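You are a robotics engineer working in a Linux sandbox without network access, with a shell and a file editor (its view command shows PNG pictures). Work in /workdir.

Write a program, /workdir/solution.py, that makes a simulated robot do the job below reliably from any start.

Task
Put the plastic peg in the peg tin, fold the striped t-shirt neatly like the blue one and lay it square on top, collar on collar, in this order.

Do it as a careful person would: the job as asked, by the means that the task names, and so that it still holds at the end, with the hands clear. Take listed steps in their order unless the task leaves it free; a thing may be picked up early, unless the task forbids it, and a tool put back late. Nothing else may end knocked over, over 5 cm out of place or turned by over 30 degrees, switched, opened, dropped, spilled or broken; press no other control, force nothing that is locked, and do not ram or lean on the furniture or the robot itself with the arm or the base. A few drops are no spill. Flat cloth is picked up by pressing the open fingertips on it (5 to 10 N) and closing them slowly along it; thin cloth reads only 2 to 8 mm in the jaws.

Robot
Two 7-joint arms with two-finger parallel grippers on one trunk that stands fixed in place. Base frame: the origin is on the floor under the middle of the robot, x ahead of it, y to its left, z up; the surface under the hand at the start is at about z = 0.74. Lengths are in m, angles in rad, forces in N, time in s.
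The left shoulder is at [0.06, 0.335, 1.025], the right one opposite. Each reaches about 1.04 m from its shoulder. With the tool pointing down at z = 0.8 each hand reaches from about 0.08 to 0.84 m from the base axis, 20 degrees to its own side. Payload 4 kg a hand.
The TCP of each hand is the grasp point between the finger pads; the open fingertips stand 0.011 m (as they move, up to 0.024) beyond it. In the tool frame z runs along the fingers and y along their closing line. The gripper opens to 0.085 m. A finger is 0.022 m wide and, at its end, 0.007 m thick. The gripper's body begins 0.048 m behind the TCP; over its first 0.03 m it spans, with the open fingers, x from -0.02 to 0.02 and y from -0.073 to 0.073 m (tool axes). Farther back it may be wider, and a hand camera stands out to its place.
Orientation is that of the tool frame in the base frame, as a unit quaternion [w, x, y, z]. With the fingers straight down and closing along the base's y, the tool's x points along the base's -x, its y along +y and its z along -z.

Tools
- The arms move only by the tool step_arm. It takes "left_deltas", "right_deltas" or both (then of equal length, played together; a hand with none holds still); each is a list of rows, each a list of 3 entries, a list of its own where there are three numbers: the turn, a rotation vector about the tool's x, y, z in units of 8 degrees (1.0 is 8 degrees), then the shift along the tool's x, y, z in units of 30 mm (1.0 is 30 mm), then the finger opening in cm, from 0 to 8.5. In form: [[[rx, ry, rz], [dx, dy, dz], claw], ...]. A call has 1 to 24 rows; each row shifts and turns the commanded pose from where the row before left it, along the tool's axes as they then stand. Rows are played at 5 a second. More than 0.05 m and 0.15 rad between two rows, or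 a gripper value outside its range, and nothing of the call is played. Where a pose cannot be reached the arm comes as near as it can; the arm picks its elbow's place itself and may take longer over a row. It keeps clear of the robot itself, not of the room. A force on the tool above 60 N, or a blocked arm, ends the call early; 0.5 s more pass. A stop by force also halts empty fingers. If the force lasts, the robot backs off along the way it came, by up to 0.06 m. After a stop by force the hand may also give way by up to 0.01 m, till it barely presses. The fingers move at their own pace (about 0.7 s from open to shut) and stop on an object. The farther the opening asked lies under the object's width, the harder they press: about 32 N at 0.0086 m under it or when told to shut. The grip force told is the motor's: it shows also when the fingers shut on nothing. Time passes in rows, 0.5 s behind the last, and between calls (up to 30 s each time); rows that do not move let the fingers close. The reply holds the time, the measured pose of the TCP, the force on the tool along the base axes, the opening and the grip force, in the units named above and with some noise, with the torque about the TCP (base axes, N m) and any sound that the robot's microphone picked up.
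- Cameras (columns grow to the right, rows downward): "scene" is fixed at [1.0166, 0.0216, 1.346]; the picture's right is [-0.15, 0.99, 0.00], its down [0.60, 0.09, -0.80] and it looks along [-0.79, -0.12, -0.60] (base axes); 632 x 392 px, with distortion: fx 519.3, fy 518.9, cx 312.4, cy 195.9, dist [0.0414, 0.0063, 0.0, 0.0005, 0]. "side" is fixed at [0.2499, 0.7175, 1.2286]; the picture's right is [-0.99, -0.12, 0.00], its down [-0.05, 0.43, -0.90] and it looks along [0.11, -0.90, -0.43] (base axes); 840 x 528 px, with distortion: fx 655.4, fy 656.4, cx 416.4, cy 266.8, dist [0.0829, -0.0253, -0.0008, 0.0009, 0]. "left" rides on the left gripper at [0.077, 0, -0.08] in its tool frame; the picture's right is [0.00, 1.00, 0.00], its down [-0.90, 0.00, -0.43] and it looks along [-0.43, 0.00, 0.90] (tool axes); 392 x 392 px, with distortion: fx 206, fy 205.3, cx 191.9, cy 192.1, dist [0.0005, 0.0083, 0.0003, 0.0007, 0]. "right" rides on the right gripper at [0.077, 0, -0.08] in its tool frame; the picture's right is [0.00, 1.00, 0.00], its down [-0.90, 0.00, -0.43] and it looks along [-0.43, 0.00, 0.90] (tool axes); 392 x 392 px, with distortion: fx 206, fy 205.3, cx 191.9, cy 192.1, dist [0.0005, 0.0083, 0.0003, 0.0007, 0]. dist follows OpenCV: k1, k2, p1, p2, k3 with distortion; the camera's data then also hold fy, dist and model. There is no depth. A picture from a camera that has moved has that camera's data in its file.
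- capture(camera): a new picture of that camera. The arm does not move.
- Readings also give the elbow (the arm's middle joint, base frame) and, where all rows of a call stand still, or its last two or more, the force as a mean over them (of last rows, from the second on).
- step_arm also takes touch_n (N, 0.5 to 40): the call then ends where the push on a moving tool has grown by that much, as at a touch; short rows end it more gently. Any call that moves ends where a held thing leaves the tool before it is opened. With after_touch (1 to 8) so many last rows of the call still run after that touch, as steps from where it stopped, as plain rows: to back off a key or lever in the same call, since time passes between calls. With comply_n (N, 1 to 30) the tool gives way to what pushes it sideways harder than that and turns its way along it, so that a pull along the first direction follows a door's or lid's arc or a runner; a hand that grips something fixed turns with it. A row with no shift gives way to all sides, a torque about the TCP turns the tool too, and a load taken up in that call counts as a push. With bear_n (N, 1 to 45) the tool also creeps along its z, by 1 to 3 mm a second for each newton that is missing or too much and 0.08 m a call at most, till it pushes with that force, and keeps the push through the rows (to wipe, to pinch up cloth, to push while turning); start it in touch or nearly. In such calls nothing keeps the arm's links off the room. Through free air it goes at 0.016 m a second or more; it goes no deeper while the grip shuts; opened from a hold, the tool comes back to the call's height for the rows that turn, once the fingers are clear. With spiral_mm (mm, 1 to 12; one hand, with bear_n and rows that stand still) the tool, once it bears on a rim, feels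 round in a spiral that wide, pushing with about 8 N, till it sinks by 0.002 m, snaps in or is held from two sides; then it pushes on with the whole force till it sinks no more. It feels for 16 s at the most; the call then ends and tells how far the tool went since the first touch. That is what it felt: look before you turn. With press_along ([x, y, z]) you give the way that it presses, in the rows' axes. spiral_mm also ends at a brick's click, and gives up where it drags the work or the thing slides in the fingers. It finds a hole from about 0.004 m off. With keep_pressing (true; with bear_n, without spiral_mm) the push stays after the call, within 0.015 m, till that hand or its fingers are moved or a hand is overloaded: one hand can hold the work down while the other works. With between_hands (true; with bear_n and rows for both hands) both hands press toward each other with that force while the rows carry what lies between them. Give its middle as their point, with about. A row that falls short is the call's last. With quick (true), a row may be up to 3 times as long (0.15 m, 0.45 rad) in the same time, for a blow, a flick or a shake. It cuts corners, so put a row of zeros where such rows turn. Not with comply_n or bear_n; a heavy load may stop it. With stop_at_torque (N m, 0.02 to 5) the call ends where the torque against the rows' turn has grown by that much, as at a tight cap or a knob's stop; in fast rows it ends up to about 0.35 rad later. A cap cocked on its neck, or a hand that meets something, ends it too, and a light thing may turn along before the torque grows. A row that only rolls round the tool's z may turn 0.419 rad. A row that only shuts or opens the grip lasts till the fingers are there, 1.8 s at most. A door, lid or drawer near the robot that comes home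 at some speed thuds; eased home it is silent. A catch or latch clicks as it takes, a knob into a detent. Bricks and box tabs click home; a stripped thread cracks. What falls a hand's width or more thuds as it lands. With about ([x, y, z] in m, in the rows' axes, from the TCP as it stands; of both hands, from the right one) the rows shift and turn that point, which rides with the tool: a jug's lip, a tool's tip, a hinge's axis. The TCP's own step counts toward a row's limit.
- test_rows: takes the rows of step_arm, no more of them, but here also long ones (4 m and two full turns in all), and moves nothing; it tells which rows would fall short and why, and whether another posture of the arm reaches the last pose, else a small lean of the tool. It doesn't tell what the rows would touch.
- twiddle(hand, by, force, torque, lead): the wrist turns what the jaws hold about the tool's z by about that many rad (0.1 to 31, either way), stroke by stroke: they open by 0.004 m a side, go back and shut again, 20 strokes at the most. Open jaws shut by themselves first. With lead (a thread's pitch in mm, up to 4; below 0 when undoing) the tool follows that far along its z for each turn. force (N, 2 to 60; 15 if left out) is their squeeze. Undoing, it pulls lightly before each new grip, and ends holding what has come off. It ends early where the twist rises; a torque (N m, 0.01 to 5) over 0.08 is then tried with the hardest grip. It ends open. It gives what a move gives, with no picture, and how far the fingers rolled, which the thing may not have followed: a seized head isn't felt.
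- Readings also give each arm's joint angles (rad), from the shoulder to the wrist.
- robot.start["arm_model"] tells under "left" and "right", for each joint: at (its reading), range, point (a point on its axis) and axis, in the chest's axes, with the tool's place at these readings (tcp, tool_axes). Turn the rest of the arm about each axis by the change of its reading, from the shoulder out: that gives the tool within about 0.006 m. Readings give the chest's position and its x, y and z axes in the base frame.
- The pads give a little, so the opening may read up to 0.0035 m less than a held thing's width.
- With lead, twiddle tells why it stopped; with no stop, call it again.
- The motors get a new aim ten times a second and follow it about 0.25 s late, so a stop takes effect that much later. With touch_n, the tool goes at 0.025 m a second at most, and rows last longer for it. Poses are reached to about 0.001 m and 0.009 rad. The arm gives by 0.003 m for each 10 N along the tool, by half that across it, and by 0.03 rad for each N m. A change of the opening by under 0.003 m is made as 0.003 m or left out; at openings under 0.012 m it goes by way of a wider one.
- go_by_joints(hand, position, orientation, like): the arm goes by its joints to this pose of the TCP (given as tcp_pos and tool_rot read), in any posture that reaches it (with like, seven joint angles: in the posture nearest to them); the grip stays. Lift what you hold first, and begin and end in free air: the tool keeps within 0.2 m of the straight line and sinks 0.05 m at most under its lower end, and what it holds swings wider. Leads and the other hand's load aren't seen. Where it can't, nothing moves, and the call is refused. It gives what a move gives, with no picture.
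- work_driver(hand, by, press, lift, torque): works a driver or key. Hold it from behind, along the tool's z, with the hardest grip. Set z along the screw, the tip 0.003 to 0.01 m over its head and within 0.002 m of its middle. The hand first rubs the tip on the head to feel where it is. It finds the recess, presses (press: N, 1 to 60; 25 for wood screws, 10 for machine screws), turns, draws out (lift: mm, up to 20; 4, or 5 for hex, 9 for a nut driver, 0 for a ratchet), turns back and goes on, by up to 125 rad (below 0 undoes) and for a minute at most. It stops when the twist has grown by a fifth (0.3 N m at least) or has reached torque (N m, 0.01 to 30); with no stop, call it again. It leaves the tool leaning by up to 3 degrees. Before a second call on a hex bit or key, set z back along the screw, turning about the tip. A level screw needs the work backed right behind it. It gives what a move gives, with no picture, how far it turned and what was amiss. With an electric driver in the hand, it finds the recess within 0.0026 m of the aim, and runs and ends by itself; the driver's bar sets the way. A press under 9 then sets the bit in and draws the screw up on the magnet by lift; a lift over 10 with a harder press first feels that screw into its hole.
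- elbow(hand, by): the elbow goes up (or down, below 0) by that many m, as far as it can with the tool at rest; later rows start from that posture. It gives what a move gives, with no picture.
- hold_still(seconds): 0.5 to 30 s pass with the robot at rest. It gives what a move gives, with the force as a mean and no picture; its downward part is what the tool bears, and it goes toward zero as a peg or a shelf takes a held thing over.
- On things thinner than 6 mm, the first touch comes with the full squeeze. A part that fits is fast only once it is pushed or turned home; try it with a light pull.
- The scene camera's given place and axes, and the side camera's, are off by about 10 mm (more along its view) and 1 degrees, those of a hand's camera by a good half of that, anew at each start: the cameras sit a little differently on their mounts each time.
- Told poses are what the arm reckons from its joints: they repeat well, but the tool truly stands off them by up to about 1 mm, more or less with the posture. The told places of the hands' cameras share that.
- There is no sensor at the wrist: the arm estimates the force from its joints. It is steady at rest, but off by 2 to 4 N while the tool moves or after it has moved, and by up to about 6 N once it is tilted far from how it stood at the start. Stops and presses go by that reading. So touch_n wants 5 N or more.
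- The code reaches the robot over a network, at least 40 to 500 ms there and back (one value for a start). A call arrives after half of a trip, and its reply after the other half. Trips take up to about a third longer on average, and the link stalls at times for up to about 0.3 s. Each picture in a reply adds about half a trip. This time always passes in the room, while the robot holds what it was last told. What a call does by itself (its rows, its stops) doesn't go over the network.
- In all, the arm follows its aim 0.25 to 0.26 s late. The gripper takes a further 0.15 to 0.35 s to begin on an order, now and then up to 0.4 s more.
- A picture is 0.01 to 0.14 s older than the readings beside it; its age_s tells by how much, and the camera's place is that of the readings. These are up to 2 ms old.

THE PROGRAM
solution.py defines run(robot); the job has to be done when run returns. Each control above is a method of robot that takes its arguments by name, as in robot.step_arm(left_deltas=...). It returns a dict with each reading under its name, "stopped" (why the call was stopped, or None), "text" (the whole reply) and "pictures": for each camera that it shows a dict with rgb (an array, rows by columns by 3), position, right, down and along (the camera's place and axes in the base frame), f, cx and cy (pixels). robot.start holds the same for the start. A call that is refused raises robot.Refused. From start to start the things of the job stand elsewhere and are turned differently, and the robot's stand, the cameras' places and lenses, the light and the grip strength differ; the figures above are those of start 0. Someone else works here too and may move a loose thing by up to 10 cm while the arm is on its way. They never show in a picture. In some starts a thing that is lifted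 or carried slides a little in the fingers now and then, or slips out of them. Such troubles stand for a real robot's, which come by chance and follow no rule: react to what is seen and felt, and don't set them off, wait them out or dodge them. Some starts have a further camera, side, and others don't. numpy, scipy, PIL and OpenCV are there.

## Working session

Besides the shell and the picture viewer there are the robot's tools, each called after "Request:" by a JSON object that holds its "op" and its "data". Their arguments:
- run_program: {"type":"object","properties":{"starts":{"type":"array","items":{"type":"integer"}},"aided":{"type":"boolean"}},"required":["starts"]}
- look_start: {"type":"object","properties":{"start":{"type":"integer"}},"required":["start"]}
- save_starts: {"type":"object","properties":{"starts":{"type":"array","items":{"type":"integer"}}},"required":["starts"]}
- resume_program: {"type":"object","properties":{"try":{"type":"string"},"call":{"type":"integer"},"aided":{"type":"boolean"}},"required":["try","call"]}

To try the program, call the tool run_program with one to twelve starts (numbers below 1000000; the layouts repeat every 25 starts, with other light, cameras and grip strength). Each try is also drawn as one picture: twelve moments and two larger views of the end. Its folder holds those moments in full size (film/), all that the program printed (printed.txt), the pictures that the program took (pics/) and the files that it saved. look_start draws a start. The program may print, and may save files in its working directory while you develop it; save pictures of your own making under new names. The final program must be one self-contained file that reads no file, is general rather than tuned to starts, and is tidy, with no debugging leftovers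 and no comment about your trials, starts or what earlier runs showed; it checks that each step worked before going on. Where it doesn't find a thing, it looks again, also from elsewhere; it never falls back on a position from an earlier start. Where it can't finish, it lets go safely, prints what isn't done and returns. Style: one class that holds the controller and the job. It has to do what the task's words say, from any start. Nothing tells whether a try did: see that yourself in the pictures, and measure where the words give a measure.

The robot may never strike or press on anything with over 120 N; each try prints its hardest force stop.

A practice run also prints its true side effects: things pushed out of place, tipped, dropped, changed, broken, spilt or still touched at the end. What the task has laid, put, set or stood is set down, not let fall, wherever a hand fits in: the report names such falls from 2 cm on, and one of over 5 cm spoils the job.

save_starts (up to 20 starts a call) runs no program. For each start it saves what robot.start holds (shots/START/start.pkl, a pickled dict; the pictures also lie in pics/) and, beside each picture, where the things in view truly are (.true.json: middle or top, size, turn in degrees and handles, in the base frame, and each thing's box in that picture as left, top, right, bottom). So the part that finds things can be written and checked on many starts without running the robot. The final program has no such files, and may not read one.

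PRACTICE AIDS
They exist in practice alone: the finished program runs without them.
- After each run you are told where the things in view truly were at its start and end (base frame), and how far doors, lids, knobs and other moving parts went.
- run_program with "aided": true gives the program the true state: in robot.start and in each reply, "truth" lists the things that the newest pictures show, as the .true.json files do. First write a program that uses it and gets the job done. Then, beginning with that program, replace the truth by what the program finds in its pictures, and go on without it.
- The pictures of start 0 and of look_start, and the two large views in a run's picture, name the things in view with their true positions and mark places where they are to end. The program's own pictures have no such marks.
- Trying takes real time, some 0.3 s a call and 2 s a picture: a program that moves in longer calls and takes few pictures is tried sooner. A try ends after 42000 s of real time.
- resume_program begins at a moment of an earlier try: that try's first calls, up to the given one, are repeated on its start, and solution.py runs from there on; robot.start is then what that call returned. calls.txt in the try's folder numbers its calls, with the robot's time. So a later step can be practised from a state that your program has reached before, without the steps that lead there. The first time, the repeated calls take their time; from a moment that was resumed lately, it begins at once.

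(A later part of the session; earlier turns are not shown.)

View /workdir/dev/m.png

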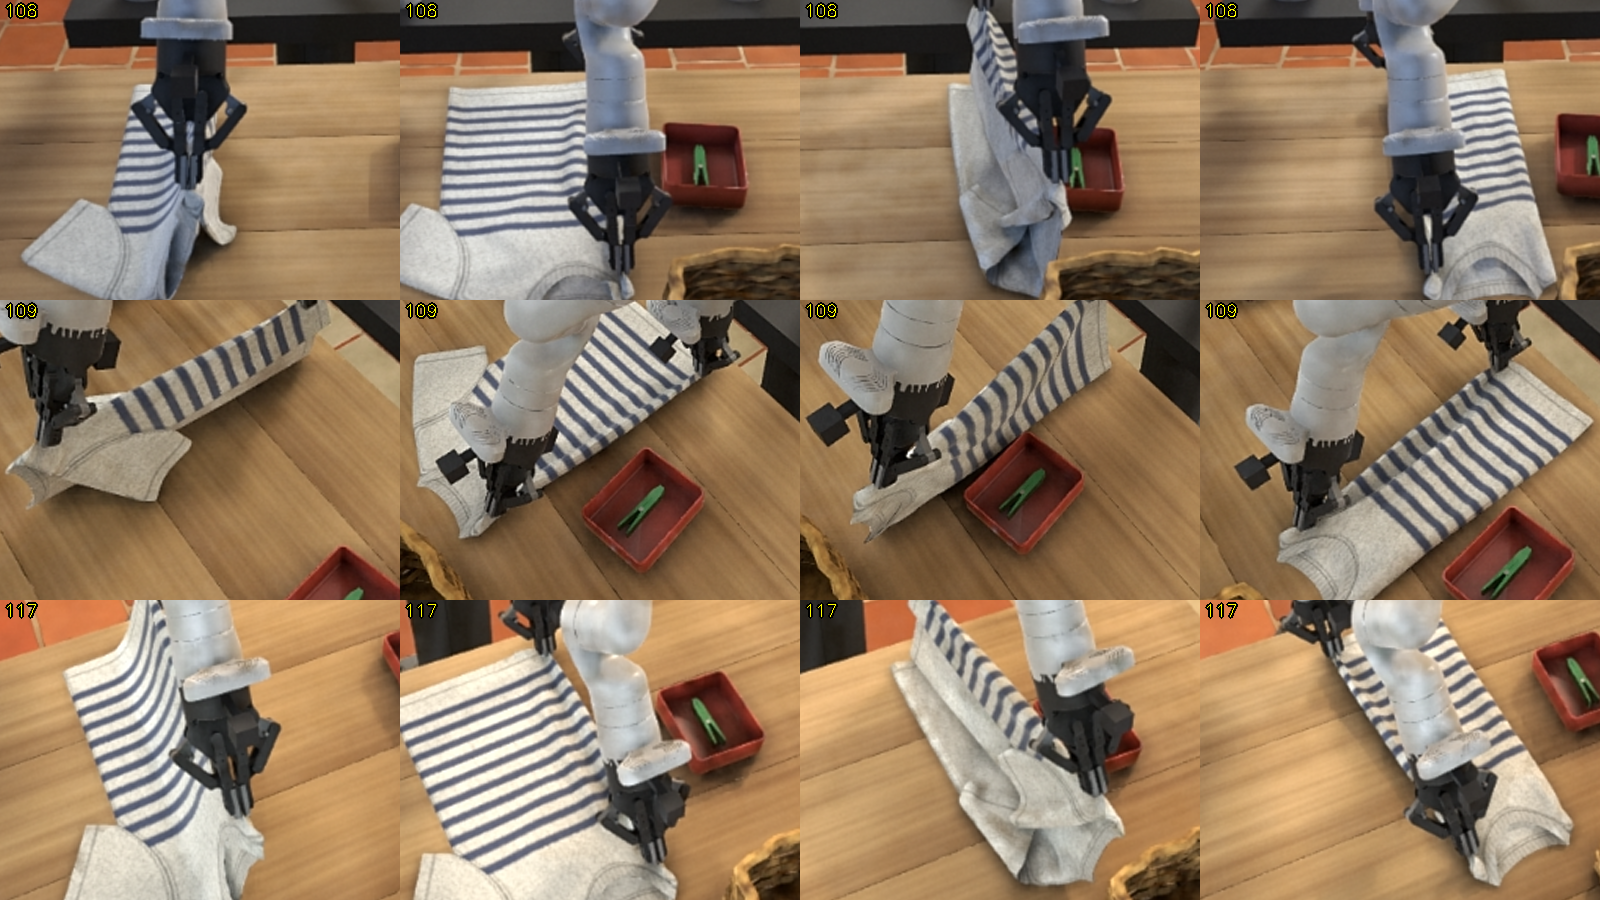

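```bash
cd /workdir/dev && wc -l job.py && cat job.py | sed -n 1,420p
```

```text
833 job.py
"""Puts the peg in its tin, folds the striped t-shirt and lays it on the pile of folded ones.

The shirt stays face up: both hands pinch it on a fold line, lift it and lay it down so that the
flap goes underneath. Only the right hand reaches the pile, so that hand slides the pile up to the
shirt, the last fold is laid straight onto it, and the pile is slid back to its place.

Lengths are in m, angles in degrees, finger openings in cm. A pose on the table is (x, y, yaw); in
it, u runs ahead (towards a collar) and v to the left.
"""
from contextlib import contextmanager

import cv2
import numpy as np
from scipy.optimize import least_squares
from scipy.spatial import cKDTree
from scipy.spatial.transform import Rotation, Slerp

SIDES = {"left": 1, "right": -1}
SHOULDERS = {hand: np.array([0.06, 0.335 * side, 1.025]) for hand, side in SIDES.items()}
DOWN = np.diag([-1.0, 1.0, -1.0])
TIP = 0.024                          # from the TCP to the shut fingertips
WRIST = 0.3335                       # from the wrist's centre to the shut fingertips
NEAREST, FARTHEST = 0.27, 0.715      # the wrist's range from the shoulder
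CAMERA = np.array([0.077, 0, -0.104])  # from the shut fingertips, in the tool's axes
POSTURE = [-0.9, 0.27, -1.05, 1.9, 0.35, 0.77, -0.25]  # joint angles of a parked arm, elbow outward
OPEN = 8.5
TABLE = 0.74

# Left halves of outlines, from the near end to the neck: of the spread shirt and of a folded one.
BODY = np.array([(-0.220, 0.166), (0.043, 0.166), (0.027, 0.205), (0.121, 0.261), (0.189, 0.140)])
COLLAR = np.array([(0.222, 0.064), (0.231, 0.053), (0.220, 0.038), (0.214, 0.0)])
FOLDED = np.array([(-0.107, 0.074), (-0.085, 0.083), (0.0, 0.088), (0.082, 0.088), (0.098, 0.060),
                   (0.106, 0.049), (0.098, 0.028), (0.094, 0.0)])
HEM, TOP = BODY[0, 0], COLLAR[1, 0]
HALF_WIDTH, HALF_LENGTH = 0.0945, 0.1145  # of a folded shirt
PILE_HEIGHT = 0.042
PEG = (0.08, 0.018, 0.016)
TIN = (0.13, 0.11, 0.04)

# The side folds: each hand's (u, v) on the line. The lines close in towards the shoulders, which
# spread again when the shirt hangs; both lie a little to the right, since the second fold shifts the first.
SIDE_PINCHES = {"left": (0.173, 0.079), "right": (-0.193, 0.098)}
SIDE_BIAS = -0.004
# The cross fold: the left hand's (u, v) on the line, and the u on the pile at which the fingers stop.
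CROSS_PINCH = (0.004, 0.044)
CROSS_END = -0.092
PINCH_TILT, CARRY_TILT = 10, 28      # the fingers point inward, which keeps the side folds shut
CROSS_OPENING = 4.0

# Places to look at, in turn, till a thing is found.
PEG_VIEWS = [(0.48, 0.16), (0.38, 0.0), (0.36, 0.32), (0.62, 0.2)]
SHIRT_VIEWS = [(0.55, -0.16), (0.45, -0.32), (0.6, 0.02)]
PILE_VIEWS = [(0.52, -0.56), (0.42, -0.7), (0.6, -0.36)]


class Job:
    """The controller of the two arms, their eyes, and the job that they do."""

    def __init__(self, robot):
        self.robot = robot
        self.reply = robot.start
        self.claw = dict.fromkeys(SIDES, OPEN)
        self.mount = {hand: np.zeros(6) for hand in SIDES}
        self.doubted = np.zeros(2)  # where a thing last seemed to be missing
        self.pile = None            # the pile's pose as last known
        self.home = None            # its pose before it was slid
        self.cover = None           # its pose in that of the shirt that hides it

    # ---- geometry ----

    @staticmethod
    def heading(yaw):
        return np.array([np.cos(np.radians(yaw)), np.sin(np.radians(yaw))])

    @staticmethod
    def nearest_angle(angle, reference, period=360):
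        return reference + (angle - reference + period / 2) % period - period / 2

    def place(self, pose, points):
        """Where points (u, v) of a pose lie on the table."""
        c, s = self.heading(pose[2])
        return np.asarray(points) @ [[c, s], [-s, c]] + pose[:2]

    def local(self, pose, points):
        """Points of the table as (u, v) of a pose."""
        c, s = self.heading(pose[2])
        return (np.asarray(points) - pose[:2]) @ [[c, -s], [s, c]]

    @staticmethod
    def rectangle(size):
        return np.array([(-1, 1), (1, 1), (1, -1), (-1, -1)]) * size[:2] / 2

    @staticmethod
    def shirt_outline(left=None, right=None, bottom=HEM, collar=0.0):
        """Clockwise outline; a folded side is given by its distances at the bottom and the shoulder."""
        halves = []
        for side, fold in ((1, left), (-1, right)):
            flank = BODY
            if fold is not None:
                shoulder = np.interp(fold[1] - side * collar, [COLLAR[0, 1], BODY[-1, 1]],
                                     [COLLAR[0, 0], BODY[-1, 0]])
                flank = [(bottom, fold[0]), (shoulder, fold[1])]
            halves.append(np.vstack([flank, COLLAR + (0, side * collar)]) * (1, side))
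        return np.vstack([halves[0], halves[1][-2::-1]])

    # ---- arms ----

    @staticmethod
    def tool_axes(yaw, lean):
        """Fingers down and turned by yaw, then the tips swung out by the level vector lean."""
        swing = Rotation.from_rotvec(np.radians([lean[1], -lean[0], 0]))
        return (swing * Rotation.from_euler("z", yaw, degrees=True)).as_matrix() @ DOWN

    @staticmethod
    def aim(point, height, yaw, lean=(0, 0), claw=OPEN):
        """A waypoint of the shut fingertips, this high over the table."""
        return np.array([point[0], point[1], TABLE + height, yaw, lean[0], lean[1], claw], float)

    @staticmethod
    def shifted(waypoint, by=(0, 0), up=0.0, claw=None):
        moved = waypoint + [by[0], by[1], up, 0, 0, 0, 0]
        if claw is not None:
            moved[6] = claw
        return moved

    @staticmethod
    def bearing(hand, point):
        x, y = np.asarray(point)[:2] - SHOULDERS[hand][:2]
        return np.degrees(np.arctan2(y, x))

    @staticmethod
    def fingertips(claw):
        """How far the fingertips stand beyond the TCP at an opening."""
        return TIP - 0.013 * (claw / OPEN) ** 2.5

    def dip(self, yaw, lean, claw):
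        """How far the fingers' lowest corner lies under a waypoint."""
        corners = [(x, side * (claw / 200 + 0.007), self.fingertips(claw) - TIP)
                   for x in (-0.011, 0.011) for side in (-1, 1)]
        return -np.min(corners @ self.tool_axes(yaw, lean)[2])

    def pose(self, hand):
        axes = Rotation.from_quat(np.roll(self.reply[hand + "_tool_rot"], -1)).as_matrix()
        return self.reply[hand + "_tcp_pos"] + TIP * axes[:, 2], axes

    def here(self, hand):
        tip, axes = self.pose(hand)
        lean = axes[:2, 2] / max(np.linalg.norm(axes[:2, 2]), 1e-9)
        lean *= np.degrees(np.arccos(np.clip(-axes[2, 2], -1, 1)))
        turn = self.tool_axes(0, lean).T @ axes
        yaw = np.degrees(np.arctan2(turn[0, 1], turn[0, 0]))
        yaw = self.nearest_angle(yaw, 180 + self.bearing(hand, tip))
        return self.aim(tip, tip[2] - TABLE, yaw, lean, self.claw[hand])

    def gap(self, hand):
        return self.reply[hand + "_finger_gap"]

    def reachable_lean(self, hand, waypoint, along=None):
        """The waypoint's lean, changed along a heading by the least that brings the wrist in range."""
        along = self.bearing(hand, waypoint) if along is None else along
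        extra = np.arange(-45, 70, 0.1)
        leans = waypoint[4:6] + extra[:, None] * self.heading(along)
        size = np.radians(np.linalg.norm(leans, axis=1, keepdims=True))
        fingers = np.hstack([np.radians(leans) * np.sinc(size / np.pi), -np.cos(size)])
        span = np.linalg.norm(waypoint[:3] - WRIST * fingers - SHOULDERS[hand], axis=1)
        miss = np.maximum(0, np.maximum(NEAREST - span, span - FARTHEST))
        return leans[np.argmin(np.abs(extra) + 1e6 * miss)]

    def trace(self, routes, pace):
        """Row by row (tip, axes, claw) of each hand; the hands pass their waypoints together."""
        parts = 6
        tips, turns, claws, costs = {}, {}, {}, []
        for hand, route in routes.items():
            route = [self.here(hand), *route]
            dense = [a + (b - a) * k / parts for a, b in zip(route, route[1:]) for k in range(1, parts + 1)]
            tip, axes = self.pose(hand)
            tips[hand] = np.array([tip] + [w[:3] for w in dense])
            turns[hand] = Rotation.from_matrix(
                [axes] + [self.tool_axes(w[3], self.reachable_lean(hand, w)) for w in dense])
            claws[hand] = np.repeat([w[6] for w in route[1:]], parts)
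            costs.append(np.linalg.norm(np.diff(tips[hand], axis=0), axis=1) / pace)
            costs.append((turns[hand][:-1].inv() * turns[hand][1:]).magnitude() / 0.14)
        clock = np.r_[0, np.cumsum(np.maximum(np.max(costs, axis=0), 1 / parts))]
        times = np.linspace(0, clock[-1], int(np.ceil(clock[-1] - 1e-6)) + 1)[1:]
        return {hand: list(zip(np.column_stack([np.interp(times, clock, x) for x in tips[hand].T]),
                               Slerp(clock, turns[hand])(times).as_matrix(),
                               claws[hand][np.searchsorted(clock, times - 1e-6) - 1]))
                for hand in routes}

    def rows(self, hand, path):
        tip, axes = self.pose(hand)
        rows = []
        for next_tip, next_axes, claw in path:
            turn = Rotation.from_matrix(axes.T @ next_axes).as_rotvec() / np.radians(8)
            shift = axes.T @ (next_tip - tip - TIP * (next_axes - axes)[:, 2]) / 0.03
            rows.append([turn.round(4).tolist(), shift.round(4).tolist(), float(claw)])
            tip, axes = next_tip, next_axes
        return rows

    def move(self, routes, pace=0.044, **options):
        """Takes the hands along their waypoints. Tells whether a touch (touch_n) ended the move."""
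        paths = self.trace(routes, pace)
        count = len(next(iter(paths.values())))
        for call in np.array_split(np.arange(count), -(-count // 24)):
            parts = {hand: path[call[0]:call[-1] + 1] for hand, path in paths.items()}
            deltas = {hand + "_deltas": self.rows(hand, part) for hand, part in parts.items()}
            self.reply = self.robot.step_arm(**deltas, **options)
            self.claw.update({hand: part[-1][2] for hand, part in parts.items()})
            if self.reply["stopped"]:
                if "touch_n" in options:
                    return True
                raise RuntimeError(f"a move was stopped: {self.reply['stopped']}")
            for hand, part in parts.items():
                if "bear_n" not in options and np.linalg.norm(self.pose(hand)[0] - part[-1][0]) > 0.015:
                    raise RuntimeError(f"the {hand} arm fell short")
        return False

    def set_claw(self, hand, claw):
        self.move({hand: [self.shifted(self.here(hand), claw=claw)] * 2})

    def unwind_wrists(self):
        """Rolls both tools to the middle of the last joint's range and parks them."""
        deltas = {}
        for hand in SIDES:
            model = self.robot.start["arm_model"][hand]
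            sense = np.sign(np.dot(model["axis"][6], model["tool_axes"][2]))
            roll = -sense * np.degrees(self.reply[hand + "_joint angles"][6]) / 8
            deltas[hand + "_deltas"] = [[[0, 0, float(roll / 8)], [0, 0, 0], OPEN]] * 8
        self.reply = self.robot.step_arm(**deltas)
        self.move({hand: [self.parked(hand)] for hand in SIDES})

    def spread_elbows(self):
        """Swings both elbows outward, so that one forearm can pass the other hand."""
        for hand in SIDES:
            try:
                self.reply = self.robot.go_by_joints(hand=hand, position=list(self.reply[hand + "_tcp_pos"]),
                                                     orientation=list(self.reply[hand + "_tool_rot"]), like=POSTURE)
            except self.robot.Refused:
                self.reply = self.robot.elbow(hand=hand, by=0.3)

    def parked(self, hand):
        return self.aim((0.50, 0.32) if hand == "left" else (0.50, -0.42), 0.24, 180, (20, 0))

    def rise(self, hand):
        """A waypoint straight above the hand, clear of what lies on the table."""
        now = self.here(hand)
        return self.shifted(now, up=max(0, TABLE + 0.12 - now[2]))

    def viewpoint(self, hand, target, distance, yaw=180):
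        """A waypoint from which the hand's camera sees the target, from as straight above as it can."""
        slant = 14
        sight = np.array([-np.sin(np.radians(slant)), 0, np.cos(np.radians(slant))])
        for extra in range(60):
            lean = slant * self.heading(yaw - 180) + extra * self.heading(self.bearing(hand, target))
            axes = self.tool_axes(yaw, lean)
            tip = [target[0], target[1], TABLE] - axes @ (distance * sight + CAMERA)
            if np.linalg.norm(tip - WRIST * axes[:, 2] - SHOULDERS[hand]) < FARTHEST - 0.025:
                break
        return self.aim(tip, tip[2] - TABLE, yaw, lean)

    def look(self, hand, target, distance, yaw=180):
        """Looks at a place with one hand's camera while the other hand keeps out of the way."""
        other = "left" if hand == "right" else "right"
        self.move({hand: [self.rise(hand), self.viewpoint(hand, target, distance, yaw)],
                   other: [self.shifted(self.rise(other), (0, 0.03 * SIDES[other])), self.parked(other)]})
        return self.see(hand)

    def let_go(self):
        """Lowers what the hands hold till it rests, opens them and lifts them clear."""
        holding = {hand: self.here(hand) for hand in SIDES if self.claw[hand] < 2 and self.gap(hand) > 0.0012}
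        if holding:
            self.move({hand: [self.aim(now, 0.01, now[3], now[4:6], now[6])] for hand, now in holding.items()},
                      pace=0.01, touch_n=8)
        claws = {hand: max(3.2, self.claw[hand]) for hand in SIDES}
        self.move({hand: [self.shifted(self.here(hand), claw=claw)] * 4 + [self.shifted(self.rise(hand), claw=claw)]
                   for hand, claw in claws.items()})

    @contextmanager
    def guarded(self):
        """Outlasts trouble in what it encloses: the trouble is told and the hands let go."""
        troubles = (RuntimeError, self.robot.Refused)
        try:
            yield
        except troubles as trouble:
            print(f"Trouble: {trouble}.")
            try:
                self.let_go()
            except troubles as further:
                print(f"Trouble in letting go: {further}.")

    # ---- eyes ----

    def see(self, hand):
        """A picture of the hand's camera, undistorted, enlarged and sorted by colour."""
        picture = self.robot.capture(camera=hand)["pictures"][hand]
        lens = np.array([[picture["f"], 0, picture["cx"]],
                         [0, picture.get("fy", picture["f"]), picture["cy"]], [0, 0, 1]])
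        view = {"hand": hand, "lens": np.diag([2, 2, 1]) @ lens, "eye": np.array(picture["position"]),
                "axes": np.column_stack([picture["right"], picture["down"], picture["along"]])}
        rgb = cv2.GaussianBlur(np.asarray(picture["rgb"], np.float32), (0, 0), 0.7)
        maps = cv2.initUndistortRectifyMap(lens, np.array(picture.get("dist", np.zeros(5)), float), None,
                                           view["lens"], (2 * rgb.shape[1], 2 * rgb.shape[0]), cv2.CV_32FC1)
        rgb = cv2.remap(rgb, *maps, cv2.INTER_LINEAR, borderMode=cv2.BORDER_REPLICATE)
        view["masks"] = self.sort_colours(rgb, self.clear_of_gripper(view, rgb.shape[:2]))
        return view

    def clear_of_gripper(self, view, shape):
        tip, axes = self.pose(view["hand"])
        half, end = self.gap(view["hand"]) / 2, self.fingertips(100 * self.gap(view["hand"]))
        finger = np.array([(0.012, half, end), (0.012, half + 0.01, end), (-0.012, half, end),
                           (0.022, half + 0.035, -0.033), (-0.03, 0.09, -0.048), (-0.03, half, -0.048)])
        palm = np.array([(x, y, -0.048) for x in (0.022, -0.04) for y in (-0.08, 0.08)])
        hidden = np.zeros(shape, np.uint8)
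        for part in (finger, finger * (1, -1, 1), palm):
            rays = (tip + (part - (0, 0, TIP)) @ axes.T - view["eye"]) @ view["axes"] @ view["lens"].T
            cv2.fillConvexPoly(hidden, cv2.convexHull((rays[:, :2] / rays[:, 2:]).astype(np.int32)), 1)
        return cv2.dilate(hidden, np.ones((41, 41), np.uint8)) == 0

    @staticmethod
    def sort_colours(rgb, clear):
        """Masks by hue relative to the table's wood, which takes out the light and the camera's cast."""
        light = np.log(rgb + 6)
        tones = np.dstack([light[..., 0] - light[..., 1], light[..., 2] - light[..., 1], light[..., 1]])
        brown = clear & (tones[..., 0] > 0.08) & (tones[..., 0] < 0.5) & (tones[..., 1] < -0.22)
        if brown.any():
            tones -= np.median(tones[brown], axis=0)
        red, blue, bright = np.moveaxis(tones, 2, 0)
        masks = {"wood": (np.abs(red) < 0.13) & (np.abs(blue) < 0.16) & (bright > -1.2),
                 "cloth": (red < -0.11) & (red > -0.42) & (blue > 0.16) & (bright > -0.9),
                 "blue": (red < -0.27) & (blue > 0.38) & (bright > -1.6),
                 "red": red > 0.27,
                 "green": (red < -0.33) & (blue < 0.2)}
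        kernel = cv2.getStructuringElement(cv2.MORPH_ELLIPSE, (7, 7))
        for name, mask in masks.items():
            mask = cv2.morphologyEx((mask & clear).astype(np.uint8), cv2.MORPH_CLOSE, kernel)
            masks[name] = cv2.morphologyEx(mask, cv2.MORPH_OPEN, kernel)
        deep_blue = cv2.blur(((red < -0.42) & (blue > 0.6)).astype(np.float32), (25, 25)) > 0.7
        masks["blue"] &= cv2.dilate(deep_blue.astype(np.uint8), np.ones((31, 31), np.uint8))
        masks["cloth"] = cv2.morphologyEx(masks["cloth"] & ~masks["blue"], cv2.MORPH_OPEN, kernel)
        return masks

    def homography(self, view, height, mount=None):
        """From (x, y) at a height over the table to pixels; mount corrects the camera's seat."""
        mount = self.mount[view["hand"]] if mount is None else mount
        eye = view["eye"] + view["axes"] @ mount[:3]
        axes = view["axes"] @ Rotation.from_rotvec(mount[3:]).as_matrix()
        return view["lens"] @ axes.T @ np.column_stack([(1, 0, 0), (0, 1, 0), (0, 0, TABLE + height) - eye])

    @staticmethod
    def border(view, colour):
        """Pixel pairs, on the edge and just outside it, where the colour meets another known one."""
        mask = view["masks"][colour]
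        others = np.any([m for name, m in view["masks"].items() if name != colour], axis=0) & (mask == 0)
        contours = cv2.findContours(mask, cv2.RETR_EXTERNAL, cv2.CHAIN_APPROX_NONE)[0]
        edge = np.vstack([np.zeros((0, 2), int)] + [c[::3, 0] for c in contours if len(c) > 40])
        slope = np.dstack(np.gradient(cv2.GaussianBlur(mask.astype(np.float32), (0, 0), 3))[::-1])
        slope = slope[edge[:, 1], edge[:, 0]]
        outside = edge - 7 * slope / (np.linalg.norm(slope, axis=1, keepdims=True) + 1e-9)
        columns, rows = np.clip(outside.round().astype(int), 0, np.array(mask.shape[::-1]) - 1).T
        return np.stack([edge, outside], axis=1)[others[rows, columns]]

    def misfit(self, pairs, homography, pose, outline):
        """The edge points in the pose, and how far each lies outside the outline's side that faces its way."""
        rays = np.dstack([pairs, np.ones(pairs.shape[:2])]) @ np.linalg.inv(homography).T
        points, outside = np.moveaxis(self.local(pose, rays[..., :2] / rays[..., 2:]), 1, 0)
        facing = (outside - points) / (np.linalg.norm(outside - points, axis=1, keepdims=True) + 1e-9)
        sides = np.roll(outline, -1, axis=0) - outline
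        lengths = np.linalg.norm(sides, axis=1) + 1e-9
        normals = sides[:, ::-1] * (-1, 1) / lengths[:, None]
        offsets = points[:, None] - outline
        offsets -= np.clip(np.sum(offsets * sides, axis=2) / lengths ** 2, 0, 1)[..., None] * sides
        distances = np.linalg.norm(offsets, axis=2)
        best = np.arange(len(points)), np.argmin(distances + (facing @ normals.T < 0.3), axis=1)
        return points, distances[best] * np.sign(np.sum(offsets * normals, axis=2)[best])

    def search(self, view, colour, outline, height, yaws, around, radius):
        """The rough pose at which the outline holds the most of the colour and has the least around it."""
        cell = 0.004
        extent = int(np.linalg.norm(outline, axis=1).max() / cell) + 7
        half = int(radius / cell) + extent
        grid = np.array([[cell, 0, around[0] - half * cell], [0, cell, around[1] - half * cell], [0, 0, 1]])
        own, wood = (cv2.warpPerspective(view["masks"][name].astype(np.float32),
                                         self.homography(view, height) @ grid, (2 * half + 1,) * 2,
                                         flags=cv2.INTER_LINEAR | cv2.WARP_INVERSE_MAP)
                     for name in (colour, "wood"))
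        best = (-np.inf, None)
        for yaw in yaws:
            inside = np.zeros((2 * extent + 1,) * 2, np.float32)
            cv2.fillPoly(inside, [(self.place([0, 0, yaw], outline) / cell + extent).round().astype(np.int32)], 1)
            ring = cv2.dilate(inside, np.ones((9, 9), np.uint8)) - inside
            score = cv2.matchTemplate(own, inside - ring, cv2.TM_CCORR)
            score -= cv2.matchTemplate(wood, inside, cv2.TM_CCORR)
            _, top, _, corner = cv2.minMaxLoc(score)
            if top > best[0]:
                best = (top, np.r_[(grid @ [corner[0] + extent, corner[1] + extent, 1])[:2], yaw])
        return best[1]

    def find(self, view, colour, shape, height, yaws, around, radius, sizes=()):
        """Fits the outline shape(*sizes) to a thing of that colour; None where there is no such thing.

        Gives its pose and outline, the share of that which was seen, how far the colour sticks out
        of it (ragged), and how far the colour reaches to each side of the thing's middle line.
        """
        pairs, homography = self.border(view, colour), self.homography(view, height)
        if len(pairs) < 10:
            return None

        def residuals(x, near):
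            return np.r_[self.misfit(near, homography, x[:3], shape(*x[3:]))[1], 0.1 * (x[3:] - sizes)]

        fit = np.r_[self.search(view, colour, shape(*sizes), height, yaws, around, radius), sizes]
        for scale in (0.012, 0.005, 0.002):
            near = pairs[np.abs(self.misfit(pairs, homography, fit[:3], shape(*fit[3:]))[1]) < 0.035]
            if len(near) < 10:
                return None
            fit = least_squares(residuals, fit, loss="cauchy", f_scale=scale, max_nfev=25, args=(near,),
                                x_scale=[1, 1, 300] + [1] * len(sizes)).x
        outline = shape(*fit[3:])
        points, outside = self.misfit(pairs, homography, fit[:3], outline)
        samples = np.vstack([np.linspace(a, b, int(np.linalg.norm(b - a) / 0.003) + 1)
```

```bash
cd /workdir/dev && cat job.py | sed -n 420,900p
```

```text
        samples = np.vstack([np.linspace(a, b, int(np.linalg.norm(b - a) / 0.003) + 1)
                             for a, b in zip(outline, np.roll(outline, -1, axis=0))])
        seen = np.mean(cKDTree(points).query(samples)[0] < 0.006 + 0.025 * np.abs(outline).max())
        if seen < 0.3:
            return None
        columns, rows = pairs[:, 0].astype(int).T
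        blobs = cv2.connectedComponents(view["masks"][colour])[1][rows, columns]
        own = blobs == np.bincount(blobs, np.abs(outside) < 0.01).argmax()
        own &= points[:, 0] > outline[:, 0].min() + 0.02

        def farthest(distances):
            return np.sort(np.r_[np.zeros(5), distances[own]])[-5]

        return {"colour": colour, "height": height, "pose": fit[:3], "outline": outline, "seen": seen,
                "ragged": farthest(outside), "reach": {side: farthest(side * points[:, 1]) for side in (1, -1)}}

    def find_peg(self, view, around, radius):
        return self.find(view, "green", lambda: self.rectangle(PEG), PEG[2] / 2, range(0, 180, 10), around, radius)

    def find_tin(self, view, around, radius):
        return self.find(view, "red", lambda: self.rectangle(TIN), TIN[2], range(-90, 90, 6), around, radius)

    def find_pile(self, view, around, radius):
        outline = np.vstack([FOLDED, FOLDED[-2::-1] * (1, -1)])
        return self.find(view, "blue", lambda: outline, PILE_HEIGHT - 0.006, range(-48, 49, 6), around, radius)

    def find_spread(self, view, around, radius):
        return self.find(view, "cloth", self.shirt_outline, 0.003, range(-40, 41, 4), around, radius)

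    def find_tucked(self, view, around, radius):
        """The shirt with its left side folded; fitted: that fold's distance at hem and shoulder."""
        return self.find(view, "cloth", lambda low, high: self.shirt_outline((low, high)), 0.005,
                         range(-30, 31, 3), around, radius, (0.088, 0.088))

    def find_folded(self, view, around, radius, bottom=HEM, height=0.007):
        """The shirt with both sides folded; fitted: half widths below and above, bottom's u, collar's v."""
        def shape(low, high, end, collar):
            return self.shirt_outline((low, high), (low, high), end, collar)

        return self.find(view, "cloth", shape, height, range(-42, 43, 3), around, radius, (0.088, 0.088, bottom, 0.0))

    def find_shirt(self, view, around, radius):
        """The shirt on the table, with as many sides folded as fits it best."""
        fits = [finder(view, around, radius) for finder in (self.find_spread, self.find_tucked, self.find_folded)]
        return max(filter(None, fits), key=lambda fit: fit["seen"] - 3 * fit["ragged"], default=None)

    def find_packet(self, view, around, radius):
        """The finished shirt on the pile."""
        return self.find_folded(view, around, radius, TOP - 2 * HALF_LENGTH, PILE_HEIGHT + 0.014)

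    def seek(self, hand, finder, targets, distance, what):
        """Looks at the targets in turn, and straight at anything seen in part, till the thing is in plain view."""
        for target in targets:
            for enough in (0.7, 0.55):
                thing = finder(self.look(hand, target, distance), target, 0.26)
                if thing is None:
                    break
                if thing["seen"] > enough:
                    return thing
                target = self.place(thing["pose"], thing["outline"].mean(axis=0))
        raise RuntimeError(f"{what} is not to be seen")

    def bare_area(self, view, thing):
        """How many square cm of bare table show well inside the outline at which a thing was found."""
        outline = thing["outline"].astype(np.float32)
        inner = [point for point in (np.argwhere(np.ones((61, 61))) / 100 - 0.3).tolist()
                 if cv2.pointPolygonTest(outline, point, True) > 0.015]
        pixels = cv2.perspectiveTransform(self.place(thing["pose"], inner)[None],
                                          self.homography(view, thing["height"]))
        return np.count_nonzero(cv2.remap(view["masks"]["wood"], pixels.astype(np.float32), None, cv2.INTER_NEAREST))

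    def confirm(self, hands, thing, what):
        """Makes sure from close by that a thing is still there; one that was found again in place is trusted."""
        if np.linalg.norm(thing["pose"][:2] - self.doubted) > 0.01:
            if sum(self.bare_area(self.see(hand), thing) for hand in hands) > 15:
                self.doubted = thing["pose"][:2]
                raise RuntimeError(f"{what} seems to have been moved")

    def calibrate(self):
        """Finds how the hand cameras sit on their mounts, from views of the spread shirt."""
        pose = self.seek("right", self.find_spread, SHIRT_VIEWS, 0.48, "the spread shirt")["pose"]
        views = [self.look("right", pose, 0.44, yaw) for yaw in (270, 180, 90)]
        views.append(self.look("left", self.place(pose, (0, 0.15)), 0.42))
        self.fit_mounts(views, pose)

    def fit_mounts(self, views, pose):
        outline, edges = self.shirt_outline(), []
        for view in views:
            pairs = self.border(view, "cloth")
            edges.append(pairs[np.abs(self.misfit(pairs, self.homography(view, 0.003), pose, outline)[1]) < 0.04])

        def residuals(x):
            mounts = dict(zip(SIDES, x[3:].reshape(2, 6)))
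            misses = [self.misfit(edge, self.homography(view, 0.003, mounts[view["hand"]]), x[:3], outline)[1]
                      for view, edge in zip(views, edges)]
            return np.r_[0.002 * np.arcsinh(np.concatenate(misses) / 0.002),
                         x[3:] * np.tile((2, 2, 0.7, 1, 1, 1), 2)]

        fit = least_squares(residuals, np.r_[pose, np.zeros(12)], x_scale=[1, 1, 300] + [1] * 12, max_nfev=30).x
        self.mount = dict(zip(SIDES, fit[3:].reshape(2, 6)))

    # ---- the peg ----

    def stow_peg(self):
        """Gives the tin's pose once the peg is seen to lie in it."""
        places = PEG_VIEWS
        for attempts_left in range(7, -1, -1):
            tin = self.seek("left", self.find_tin, places, 0.40, "the tin")["pose"]
            places = [tin[:2], *PEG_VIEWS]
            peg = self.seek("left", self.find_peg, places, 0.40, "the peg")["pose"]
            ends = self.local(tin, self.place(peg, [(-0.035, 0), (0.035, 0)]))
            if np.all(np.abs(ends) < np.divide(TIN[:2], 2)):
                return tin
            with self.guarded():
                if attempts_left and self.pick_peg(peg, tin):
                    self.set_peg_down(tin)
        raise RuntimeError("the peg would not go into the tin")

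    def pick_peg(self, peg, tin):
        for _ in range(3):
            yaw = self.nearest_angle(peg[2], 180 + self.bearing("left", peg), 180)
            self.move({"left": [self.aim(peg, 0.09, yaw)]})
            close = self.find_peg(self.see("left"), peg, 0.12)
            if close is None:
                return False
            peg, before = close["pose"], peg
            if np.linalg.norm(peg[:2] - before[:2]) < 0.02:
                break
        grasp = self.aim(peg, 0.004, self.nearest_angle(peg[2], yaw, 180), claw=4.2)
        self.move({"left": [self.shifted(grasp, up=0.046)] * 2})
        hindered = self.move({"left": [grasp]}, pace=0.01, touch_n=12)
        if not hindered:
            self.set_claw("left", 1.0)
            if 0.0115 < self.gap("left") < 0.017:
                return True
            hindered = self.gap("left") >= 0.017  # the tin's wall is in the grip too
            self.set_claw("left", grasp[6])
        if hindered:
            self.draw_peg_clear(grasp, tin)
        return False

    def draw_peg_clear(self, grasp, tin):
        """Draws the peg away from the tin's wall under the shut fingertips."""
        away = self.heading(grasp[3] + 90)
        away *= np.sign(np.dot(away, grasp[:2] - tin[:2]))
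        top = self.shifted(grasp, 0.003 * away, up=PEG[2], claw=0)
        self.move({"left": [self.shifted(grasp, up=0.06)] + [self.shifted(top, up=0.04)] * 4})
        self.move({"left": [top]}, pace=0.01, touch_n=8)
        now = self.here("left")
        self.move({"left": [now] * 4 + [self.shifted(now, 0.03 * away)]}, pace=0.008, bear_n=7)

    def set_peg_down(self, tin):
        """Carries the peg high enough to clear the rim even if it tilts, and sets it on the tin's floor."""
        carry, rest = TIN[2] + 0.05, 0.0095
        for _ in range(3):
            now, ahead = self.here("left"), self.bearing("left", tin)
            yaw = self.nearest_angle(tin[2], ahead + np.clip(now[3] - ahead, 135, 225), 180)
            self.move({"left": [self.aim(now, carry, now[3], claw=1.0), self.aim(tin, carry, yaw, claw=1.0)]},
                      pace=0.035)
            close = self.find_tin(self.see("left"), tin, 0.12)
            if close is None or close["seen"] < 0.45:
                raise RuntimeError("the tin is not to be seen under the hand")
            if np.linalg.norm(close["pose"][:2] - tin[:2]) > 0.012:
                tin = close["pose"]
                continue
            self.move({"left": [self.aim(tin, rest, yaw, claw=1.0)]}, pace=0.01, touch_n=8)
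            if self.here("left")[2] < TABLE + rest + 0.015:
                self.set_claw("left", 3.2)
                return
        raise RuntimeError("the peg met something above the tin's floor")

    # ---- the shirt ----

    def pinch(self, shirt, spots, drift, thinnest):
        """Presses the open fingertips on the cloth and closes them slowly, one of them staying put."""
        self.move({hand: [self.rise(hand), self.shifted(spot, up=0.07), self.shifted(spot, up=0.035)]
                   for hand, spot in spots.items()})
        self.confirm(SIDES, shirt, "the shirt")
        self.move({hand: [spot] * 2 for hand, spot in spots.items()})
        hands = list(spots)
        for force in (7, 9, 10):
            self.move({hand: [self.here(hand)] * 3 for hand in hands}, bear_n=force)
            opening = spots[hands[0]][6]
            claws = [*np.arange(opening - 0.4, 0.69, -0.4), 0, 0, 0]
            self.move({hand: [self.shifted(self.here(hand), drift * (opening - claw) / 200, claw=claw)
                              for claw in claws] for hand in hands}, bear_n=force)
            hands = [hand for hand in hands if self.gap(hand) < thinnest]
            if not hands or force == 10:
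                break
            self.move({hand: [self.shifted(spots[hand], up=0.006)] * 4 + [spots[hand]] for hand in hands})
        self.check_hold()

    def check_hold(self):
        if any(self.gap(hand) < 0.0012 for hand in SIDES):
            raise RuntimeError("a hand holds no cloth")

    def carry(self, routes, pace):
        """Moves the pinched cloth, and goes on after a stop if both hands still hold it."""
        try:
            self.move(routes, pace)
        except RuntimeError:
            self.check_hold()
            self.move({hand: route[-1:] for hand, route in routes.items()}, pace)
        self.check_hold()

    def release(self, outward, height):
        """Opens a little and strokes the pinched ridge over, outward, before the hands rise."""
        strokes = [(0.005, 0, 2.0)] + [(0.008, 0, 2.6)] * 3 + [(0.018, 0, 2.6), (0.028, 0, 2.6), (0.038, 0, 2.6),
                                                               (0.045, 0.02, 2.6), (0.05, 0.05, 2.6)]
        routes = {}
        for hand in SIDES:
            now = self.here(hand)
            level = height + max(0, self.dip(now[3], now[4:6], 2.6) - 0.004)
            routes[hand] = [self.aim(now[:2] + outward * way, level + up, now[3], now[4:6], claw)
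                            for way, up, claw in strokes]
        self.move(routes)

    def fold_spot(self, hand, point, yaw, claw):
        """A pinch with both fingertips level. The lean ahead keeps the camera high and the wrists apart."""
        least = 28 if hand == "left" else np.interp(point[0], (0.33, 0.42), (0, 15))
        for turn in (0, -10, -20, -30):
            spot = self.aim(point, 0, yaw + turn + 180, least * self.heading(yaw + turn), claw)
            farther = self.shifted(spot, (0, -0.015))
            spot[4:6] = self.reachable_lean(hand, farther, along=yaw + turn)
            if np.linalg.norm(spot[4:6]) < 38:
                break
        return self.shifted(spot, up=0.004 + self.dip(spot[3], spot[4:6], claw))

    def tuck(self, shirt, side, drag):
        """Folds one side of the shirt under, and draws the shirt that way by drag."""
        opening, height, pose = 3.5, 0.165, shirt["pose"]
        outward = side * self.heading(pose[2] + 90)
        spots = {hand: self.fold_spot(hand, self.place(pose, (u, side * v + SIDE_BIAS)), pose[2], opening)
                 for hand, (u, v) in SIDE_PINCHES.items()}
        self.pinch(shirt, spots, -outward, 0.0024)
        run = height + (0.035 if drag > 0.04 else 0)

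        def routes(*stations):
            return {hand: [self.aim(spot[:2] + outward * (way - opening / 200), up, spot[3], spot[4:6], 0)
                           for way, up in stations] for hand, spot in spots.items()}

        try:
            self.carry(routes(((drag - run) / 4, height / 4), *[(drag - run, height)] * 2), pace=0.035)
            self.carry(routes((drag - 0.1 * run, 0.1 * height + 0.003), (drag, 0.012)), pace=0.028)
        except RuntimeError as trouble:
            print(f"Trouble: {trouble}; laying down what is still held.")
            self.move(routes((drag, 0.012)), pace=0.028)
        self.release(outward, 0.010)

    def fold_sides(self, tin):
        """Gives the shirt once both sides are seen to be folded. The first fold also draws it left, to the tin."""
        limit = min(self.place(tin, self.rectangle(TIN))[:, 1].min() - 0.03, 0.07)
        places = SHIRT_VIEWS
        for attempts_left in range(6, -1, -1):
            shirt = self.seek("right", self.find_shirt, places, 0.47, "the shirt")
            loose = [side for side, reach in shirt["reach"].items() if reach > HALF_WIDTH + 0.03]
            if not loose:
                return shirt
            room = limit - self.place(shirt["pose"], (0, HALF_WIDTH))[1]
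            drag = np.clip(room, 0, 0.19) if loose[0] == 1 else 0
            places = [self.place(shirt["pose"], (0, drag)), *SHIRT_VIEWS]
            with self.guarded():
                if attempts_left:
                    self.tuck(shirt, loose[0], drag)
        raise RuntimeError("the shirt's sides would not fold")

    def fold_across(self, shirt):
        """Lifts the shirt by its cross fold and lays it on the pile, hem half underneath."""
        hang, run, (fold, spread) = 0.235, 0.28, CROSS_PINCH
        clear = PILE_HEIGHT + hang + 0.008

        def routes(pose, *stations, claw=0):
            return {hand: [self.aim(self.place(pose, (u, side * spread)), up, pose[2] + 180 + 90 * side,
                                    self.place((0, 0, pose[2]), (lean, -side * tilt)), claw)
                           for u, up, lean, tilt in stations] for hand, side in SIDES.items()}

        spots = routes(shirt["pose"], (fold, 0.01, 0, PINCH_TILT), claw=CROSS_OPENING)
        self.pinch(shirt, {hand: route[0] for hand, route in spots.items()}, self.heading(shirt["pose"][2]), 0.0038)
        self.carry(routes(shirt["pose"], (fold + 0.06, 0.05, 0, CARRY_TILT), (fold + 0.2, hang, 25, CARRY_TILT),
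                          (fold + 0.2, clear, 30, CARRY_TILT)), pace=0.04)
        self.carry(routes(self.pile, *[(CROSS_END + run, clear, 35, CARRY_TILT)] * 4), pace=0.028)
        self.carry(routes(self.pile, (CROSS_END + run - 0.008, PILE_HEIGHT + hang, 35, CARRY_TILT),
                          (CROSS_END + run / 2, PILE_HEIGHT + hang / 2, 30, CARRY_TILT),
                          (CROSS_END + 0.024, PILE_HEIGHT + 0.032, 25, PINCH_TILT),
                          (CROSS_END, PILE_HEIGHT + 0.02, 25, PINCH_TILT)), pace=0.03)
        self.release(-self.heading(self.pile[2]), PILE_HEIGHT + 0.018)

    def lay_on_pile(self, shirt):
        """Gives the finished shirt once it is seen on the pile; tries again while it still lies on the table."""
        for _ in range(3):
            self.fetch_pile(shirt["pose"])
            with self.guarded():
                self.fold_across(shirt)
            packet = self.find_packet(self.look("right", self.pile, 0.40), self.pile, 0.12)
            if packet and packet["seen"] > 0.7 and np.all(np.abs(self.corners(packet)) < 0.17):
                self.cover = np.r_[self.local(packet["pose"], self.pile[:2]), self.pile[2] - packet["pose"][2]]
                return packet
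            shirt = self.seek("right", self.find_folded, [shirt["pose"][:2], *SHIRT_VIEWS], 0.47, "the shirt")
            if shirt["ragged"] > 0.03 or shirt["outline"][0, 0] > HEM + 0.04:
                raise RuntimeError("the shirt has fallen out of its folds")
        raise RuntimeError("the shirt would not go onto the pile")

    def corners(self, packet):
        """The least and the greatest (u, v) of the finished shirt on the pile."""
        outline = self.local(self.pile, self.place(packet["pose"], packet["outline"]))
        return np.array([outline.min(axis=0), outline.max(axis=0)])

    def check_neat(self, packet):
        low, high = self.corners(packet) - np.outer((-1, 1), (HALF_LENGTH, HALF_WIDTH))
        edges, size = np.abs([low, high]).max(), np.abs(high - low).max()
        turn = abs(packet["pose"][2] - self.pile[2])
        print(f"The shirt is within {100 * size:.1f} cm of the pile's size, {100 * edges:.1f} cm of its edges and "
              f"{turn:.0f} degrees of square; {100 * packet['ragged']:.1f} cm stick out.")
        if max(edges, size) > 0.025 or turn > 10 or packet["ragged"] > 0.015:
            raise RuntimeError("the shirt does not lie neatly")

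    # ---- the pile ----

    def arc(self, start, side, length, slip, turn, steps):
        """Poses of the pile as it is pushed sideways, slip degrees off square, while it turns evenly."""
        yaws = start[2] + turn * (np.arange(steps) + 0.5) / steps
        strides = length / steps * self.heading(yaws + 90 * side + slip).T
        return start + np.column_stack([np.vstack([(0, 0), np.cumsum(strides, axis=0)]),
                                        np.linspace(0, turn, steps + 1)])

    def plan_slide(self, pile, goal, tolerance):
        """The side, length, slip and curvature (rad/m) of the steady push that ends nearest to the goal."""
        side = np.sign(self.local(pile, goal[:2])[1])

        def residuals(x):
            end = self.arc(pile, side, x[0], x[1], np.degrees(x[0] * x[2]), 8)[-1]
            return np.r_[(end - goal) / tolerance, x[1] / 15, x[2] / 1.0]

        return side, *least_squares(residuals, (0.2, 0, 0), bounds=((0, -17, -1.4), (0.6, 17, 1.4)),
                                    x_scale=(1, 200, 10)).x

    def slide(self, top, goal, tolerance, lean):
        """Pushes the pile, of which top was seen, by its lowest shirt with the edges of the open fingers."""
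        side, length, slip, curvature = self.plan_slide(self.pile, goal, tolerance)
        poses = self.arc(self.pile, side, length, slip, np.degrees(length * curvature), int(length / 0.04) + 1)
        along = side * (0.012 * curvature + HALF_WIDTH * np.tan(np.radians(slip)))
        across = HALF_WIDTH + np.dot(self.heading(lean), (0.011, -0.013))

        def beside(pose, gap=0.0, up=0.0):
            yaw, tilt = pose[2] + 90, side * lean * self.heading(pose[2] + 90)
            return self.aim(self.place(pose, (along, -side * (across + gap))),
                            up + 0.0035 + self.dip(yaw, tilt, OPEN), yaw, tilt)

        self.move({"right": [beside(self.pile, -0.11, 0.135)] * 2})
        self.confirm(["right"], top, "the pile")
        self.move({"right": [beside(self.pile, 0.03, 0.125), beside(self.pile, 0.03, 0.075)]})
        if self.move({"right": [beside(self.pile, 0.03)]}, pace=0.01, touch_n=12):
            raise RuntimeError("the fingers met something beside the pile")
        if self.home is None:
            self.home = self.pile
        self.move({"right": [beside(pose) for pose in poses]}, pace=0.02)
        self.move({"right": [beside(poses[-1], 0.025), beside(poses[-1], 0.03, 0.12)]})
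        self.pile = poses[-1]

    def see_pile(self):
        """Finds the pile anew and gives what lies on top of it."""
        places = PILE_VIEWS if self.pile is None else [self.pile[:2], *PILE_VIEWS]
        finder, offset = (self.find_pile, np.zeros(3)) if self.cover is None else (self.find_packet, self.cover)
        top = self.seek("right", finder, places, 0.40, "the pile")
        self.pile = np.r_[self.place(top["pose"], offset[:2]), top["pose"][2] + offset[2]]
        return top

    def fetch_pile(self, shirt):
        """Slides the pile up to the shirt, where both hands reach it."""
        goal = np.array([max(0.52, shirt[0] - 0.11), self.place(shirt, (0, -HALF_WIDTH))[1] - 0.145, -3])
        for attempts_left in range(4, -1, -1):
            top = self.see_pile()
            if self.pile[1] > goal[1] - 0.04:
                return
            with self.guarded():
                if attempts_left:
                    self.slide(top, goal, (0.03, 0.003, 12), 5)
        raise RuntimeError("the pile would not slide")

    def return_pile(self):
        for attempts_left in range(4, -1, -1):
            top = self.see_pile()
            if np.linalg.norm(self.pile[:2] - self.home[:2]) < 0.03 and abs(self.pile[2] - self.home[2]) < 20:
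                return
            with self.guarded():
                if attempts_left:
                    self.slide(top, self.home, (0.004, 0.004, 4), 16)
        raise RuntimeError("the pile would not slide back to its place")

    # ---- the job ----

    def work(self):
        undone = ["putting the peg in the tin", "folding the shirt and laying it neatly on the pile"]
        with self.guarded():
            self.unwind_wrists()
            self.spread_elbows()
            self.calibrate()
        with self.guarded():
            tin = self.stow_peg()
            undone.pop(0)
            self.check_neat(self.lay_on_pile(self.fold_sides(tin)))
            undone.pop(0)
        if self.home is not None:
            for step, what in ((self.return_pile, "sliding the pile back to its place"),
                               (self.stow_peg, "making sure that the peg is still in the tin")):
                undone.append(what)
                with self.guarded():
                    step()
                    undone.pop()
        print("Not done: " + "; ".join(undone) + "." if undone else "The job is done.")


def run(robot):
    Job(robot).work()
```

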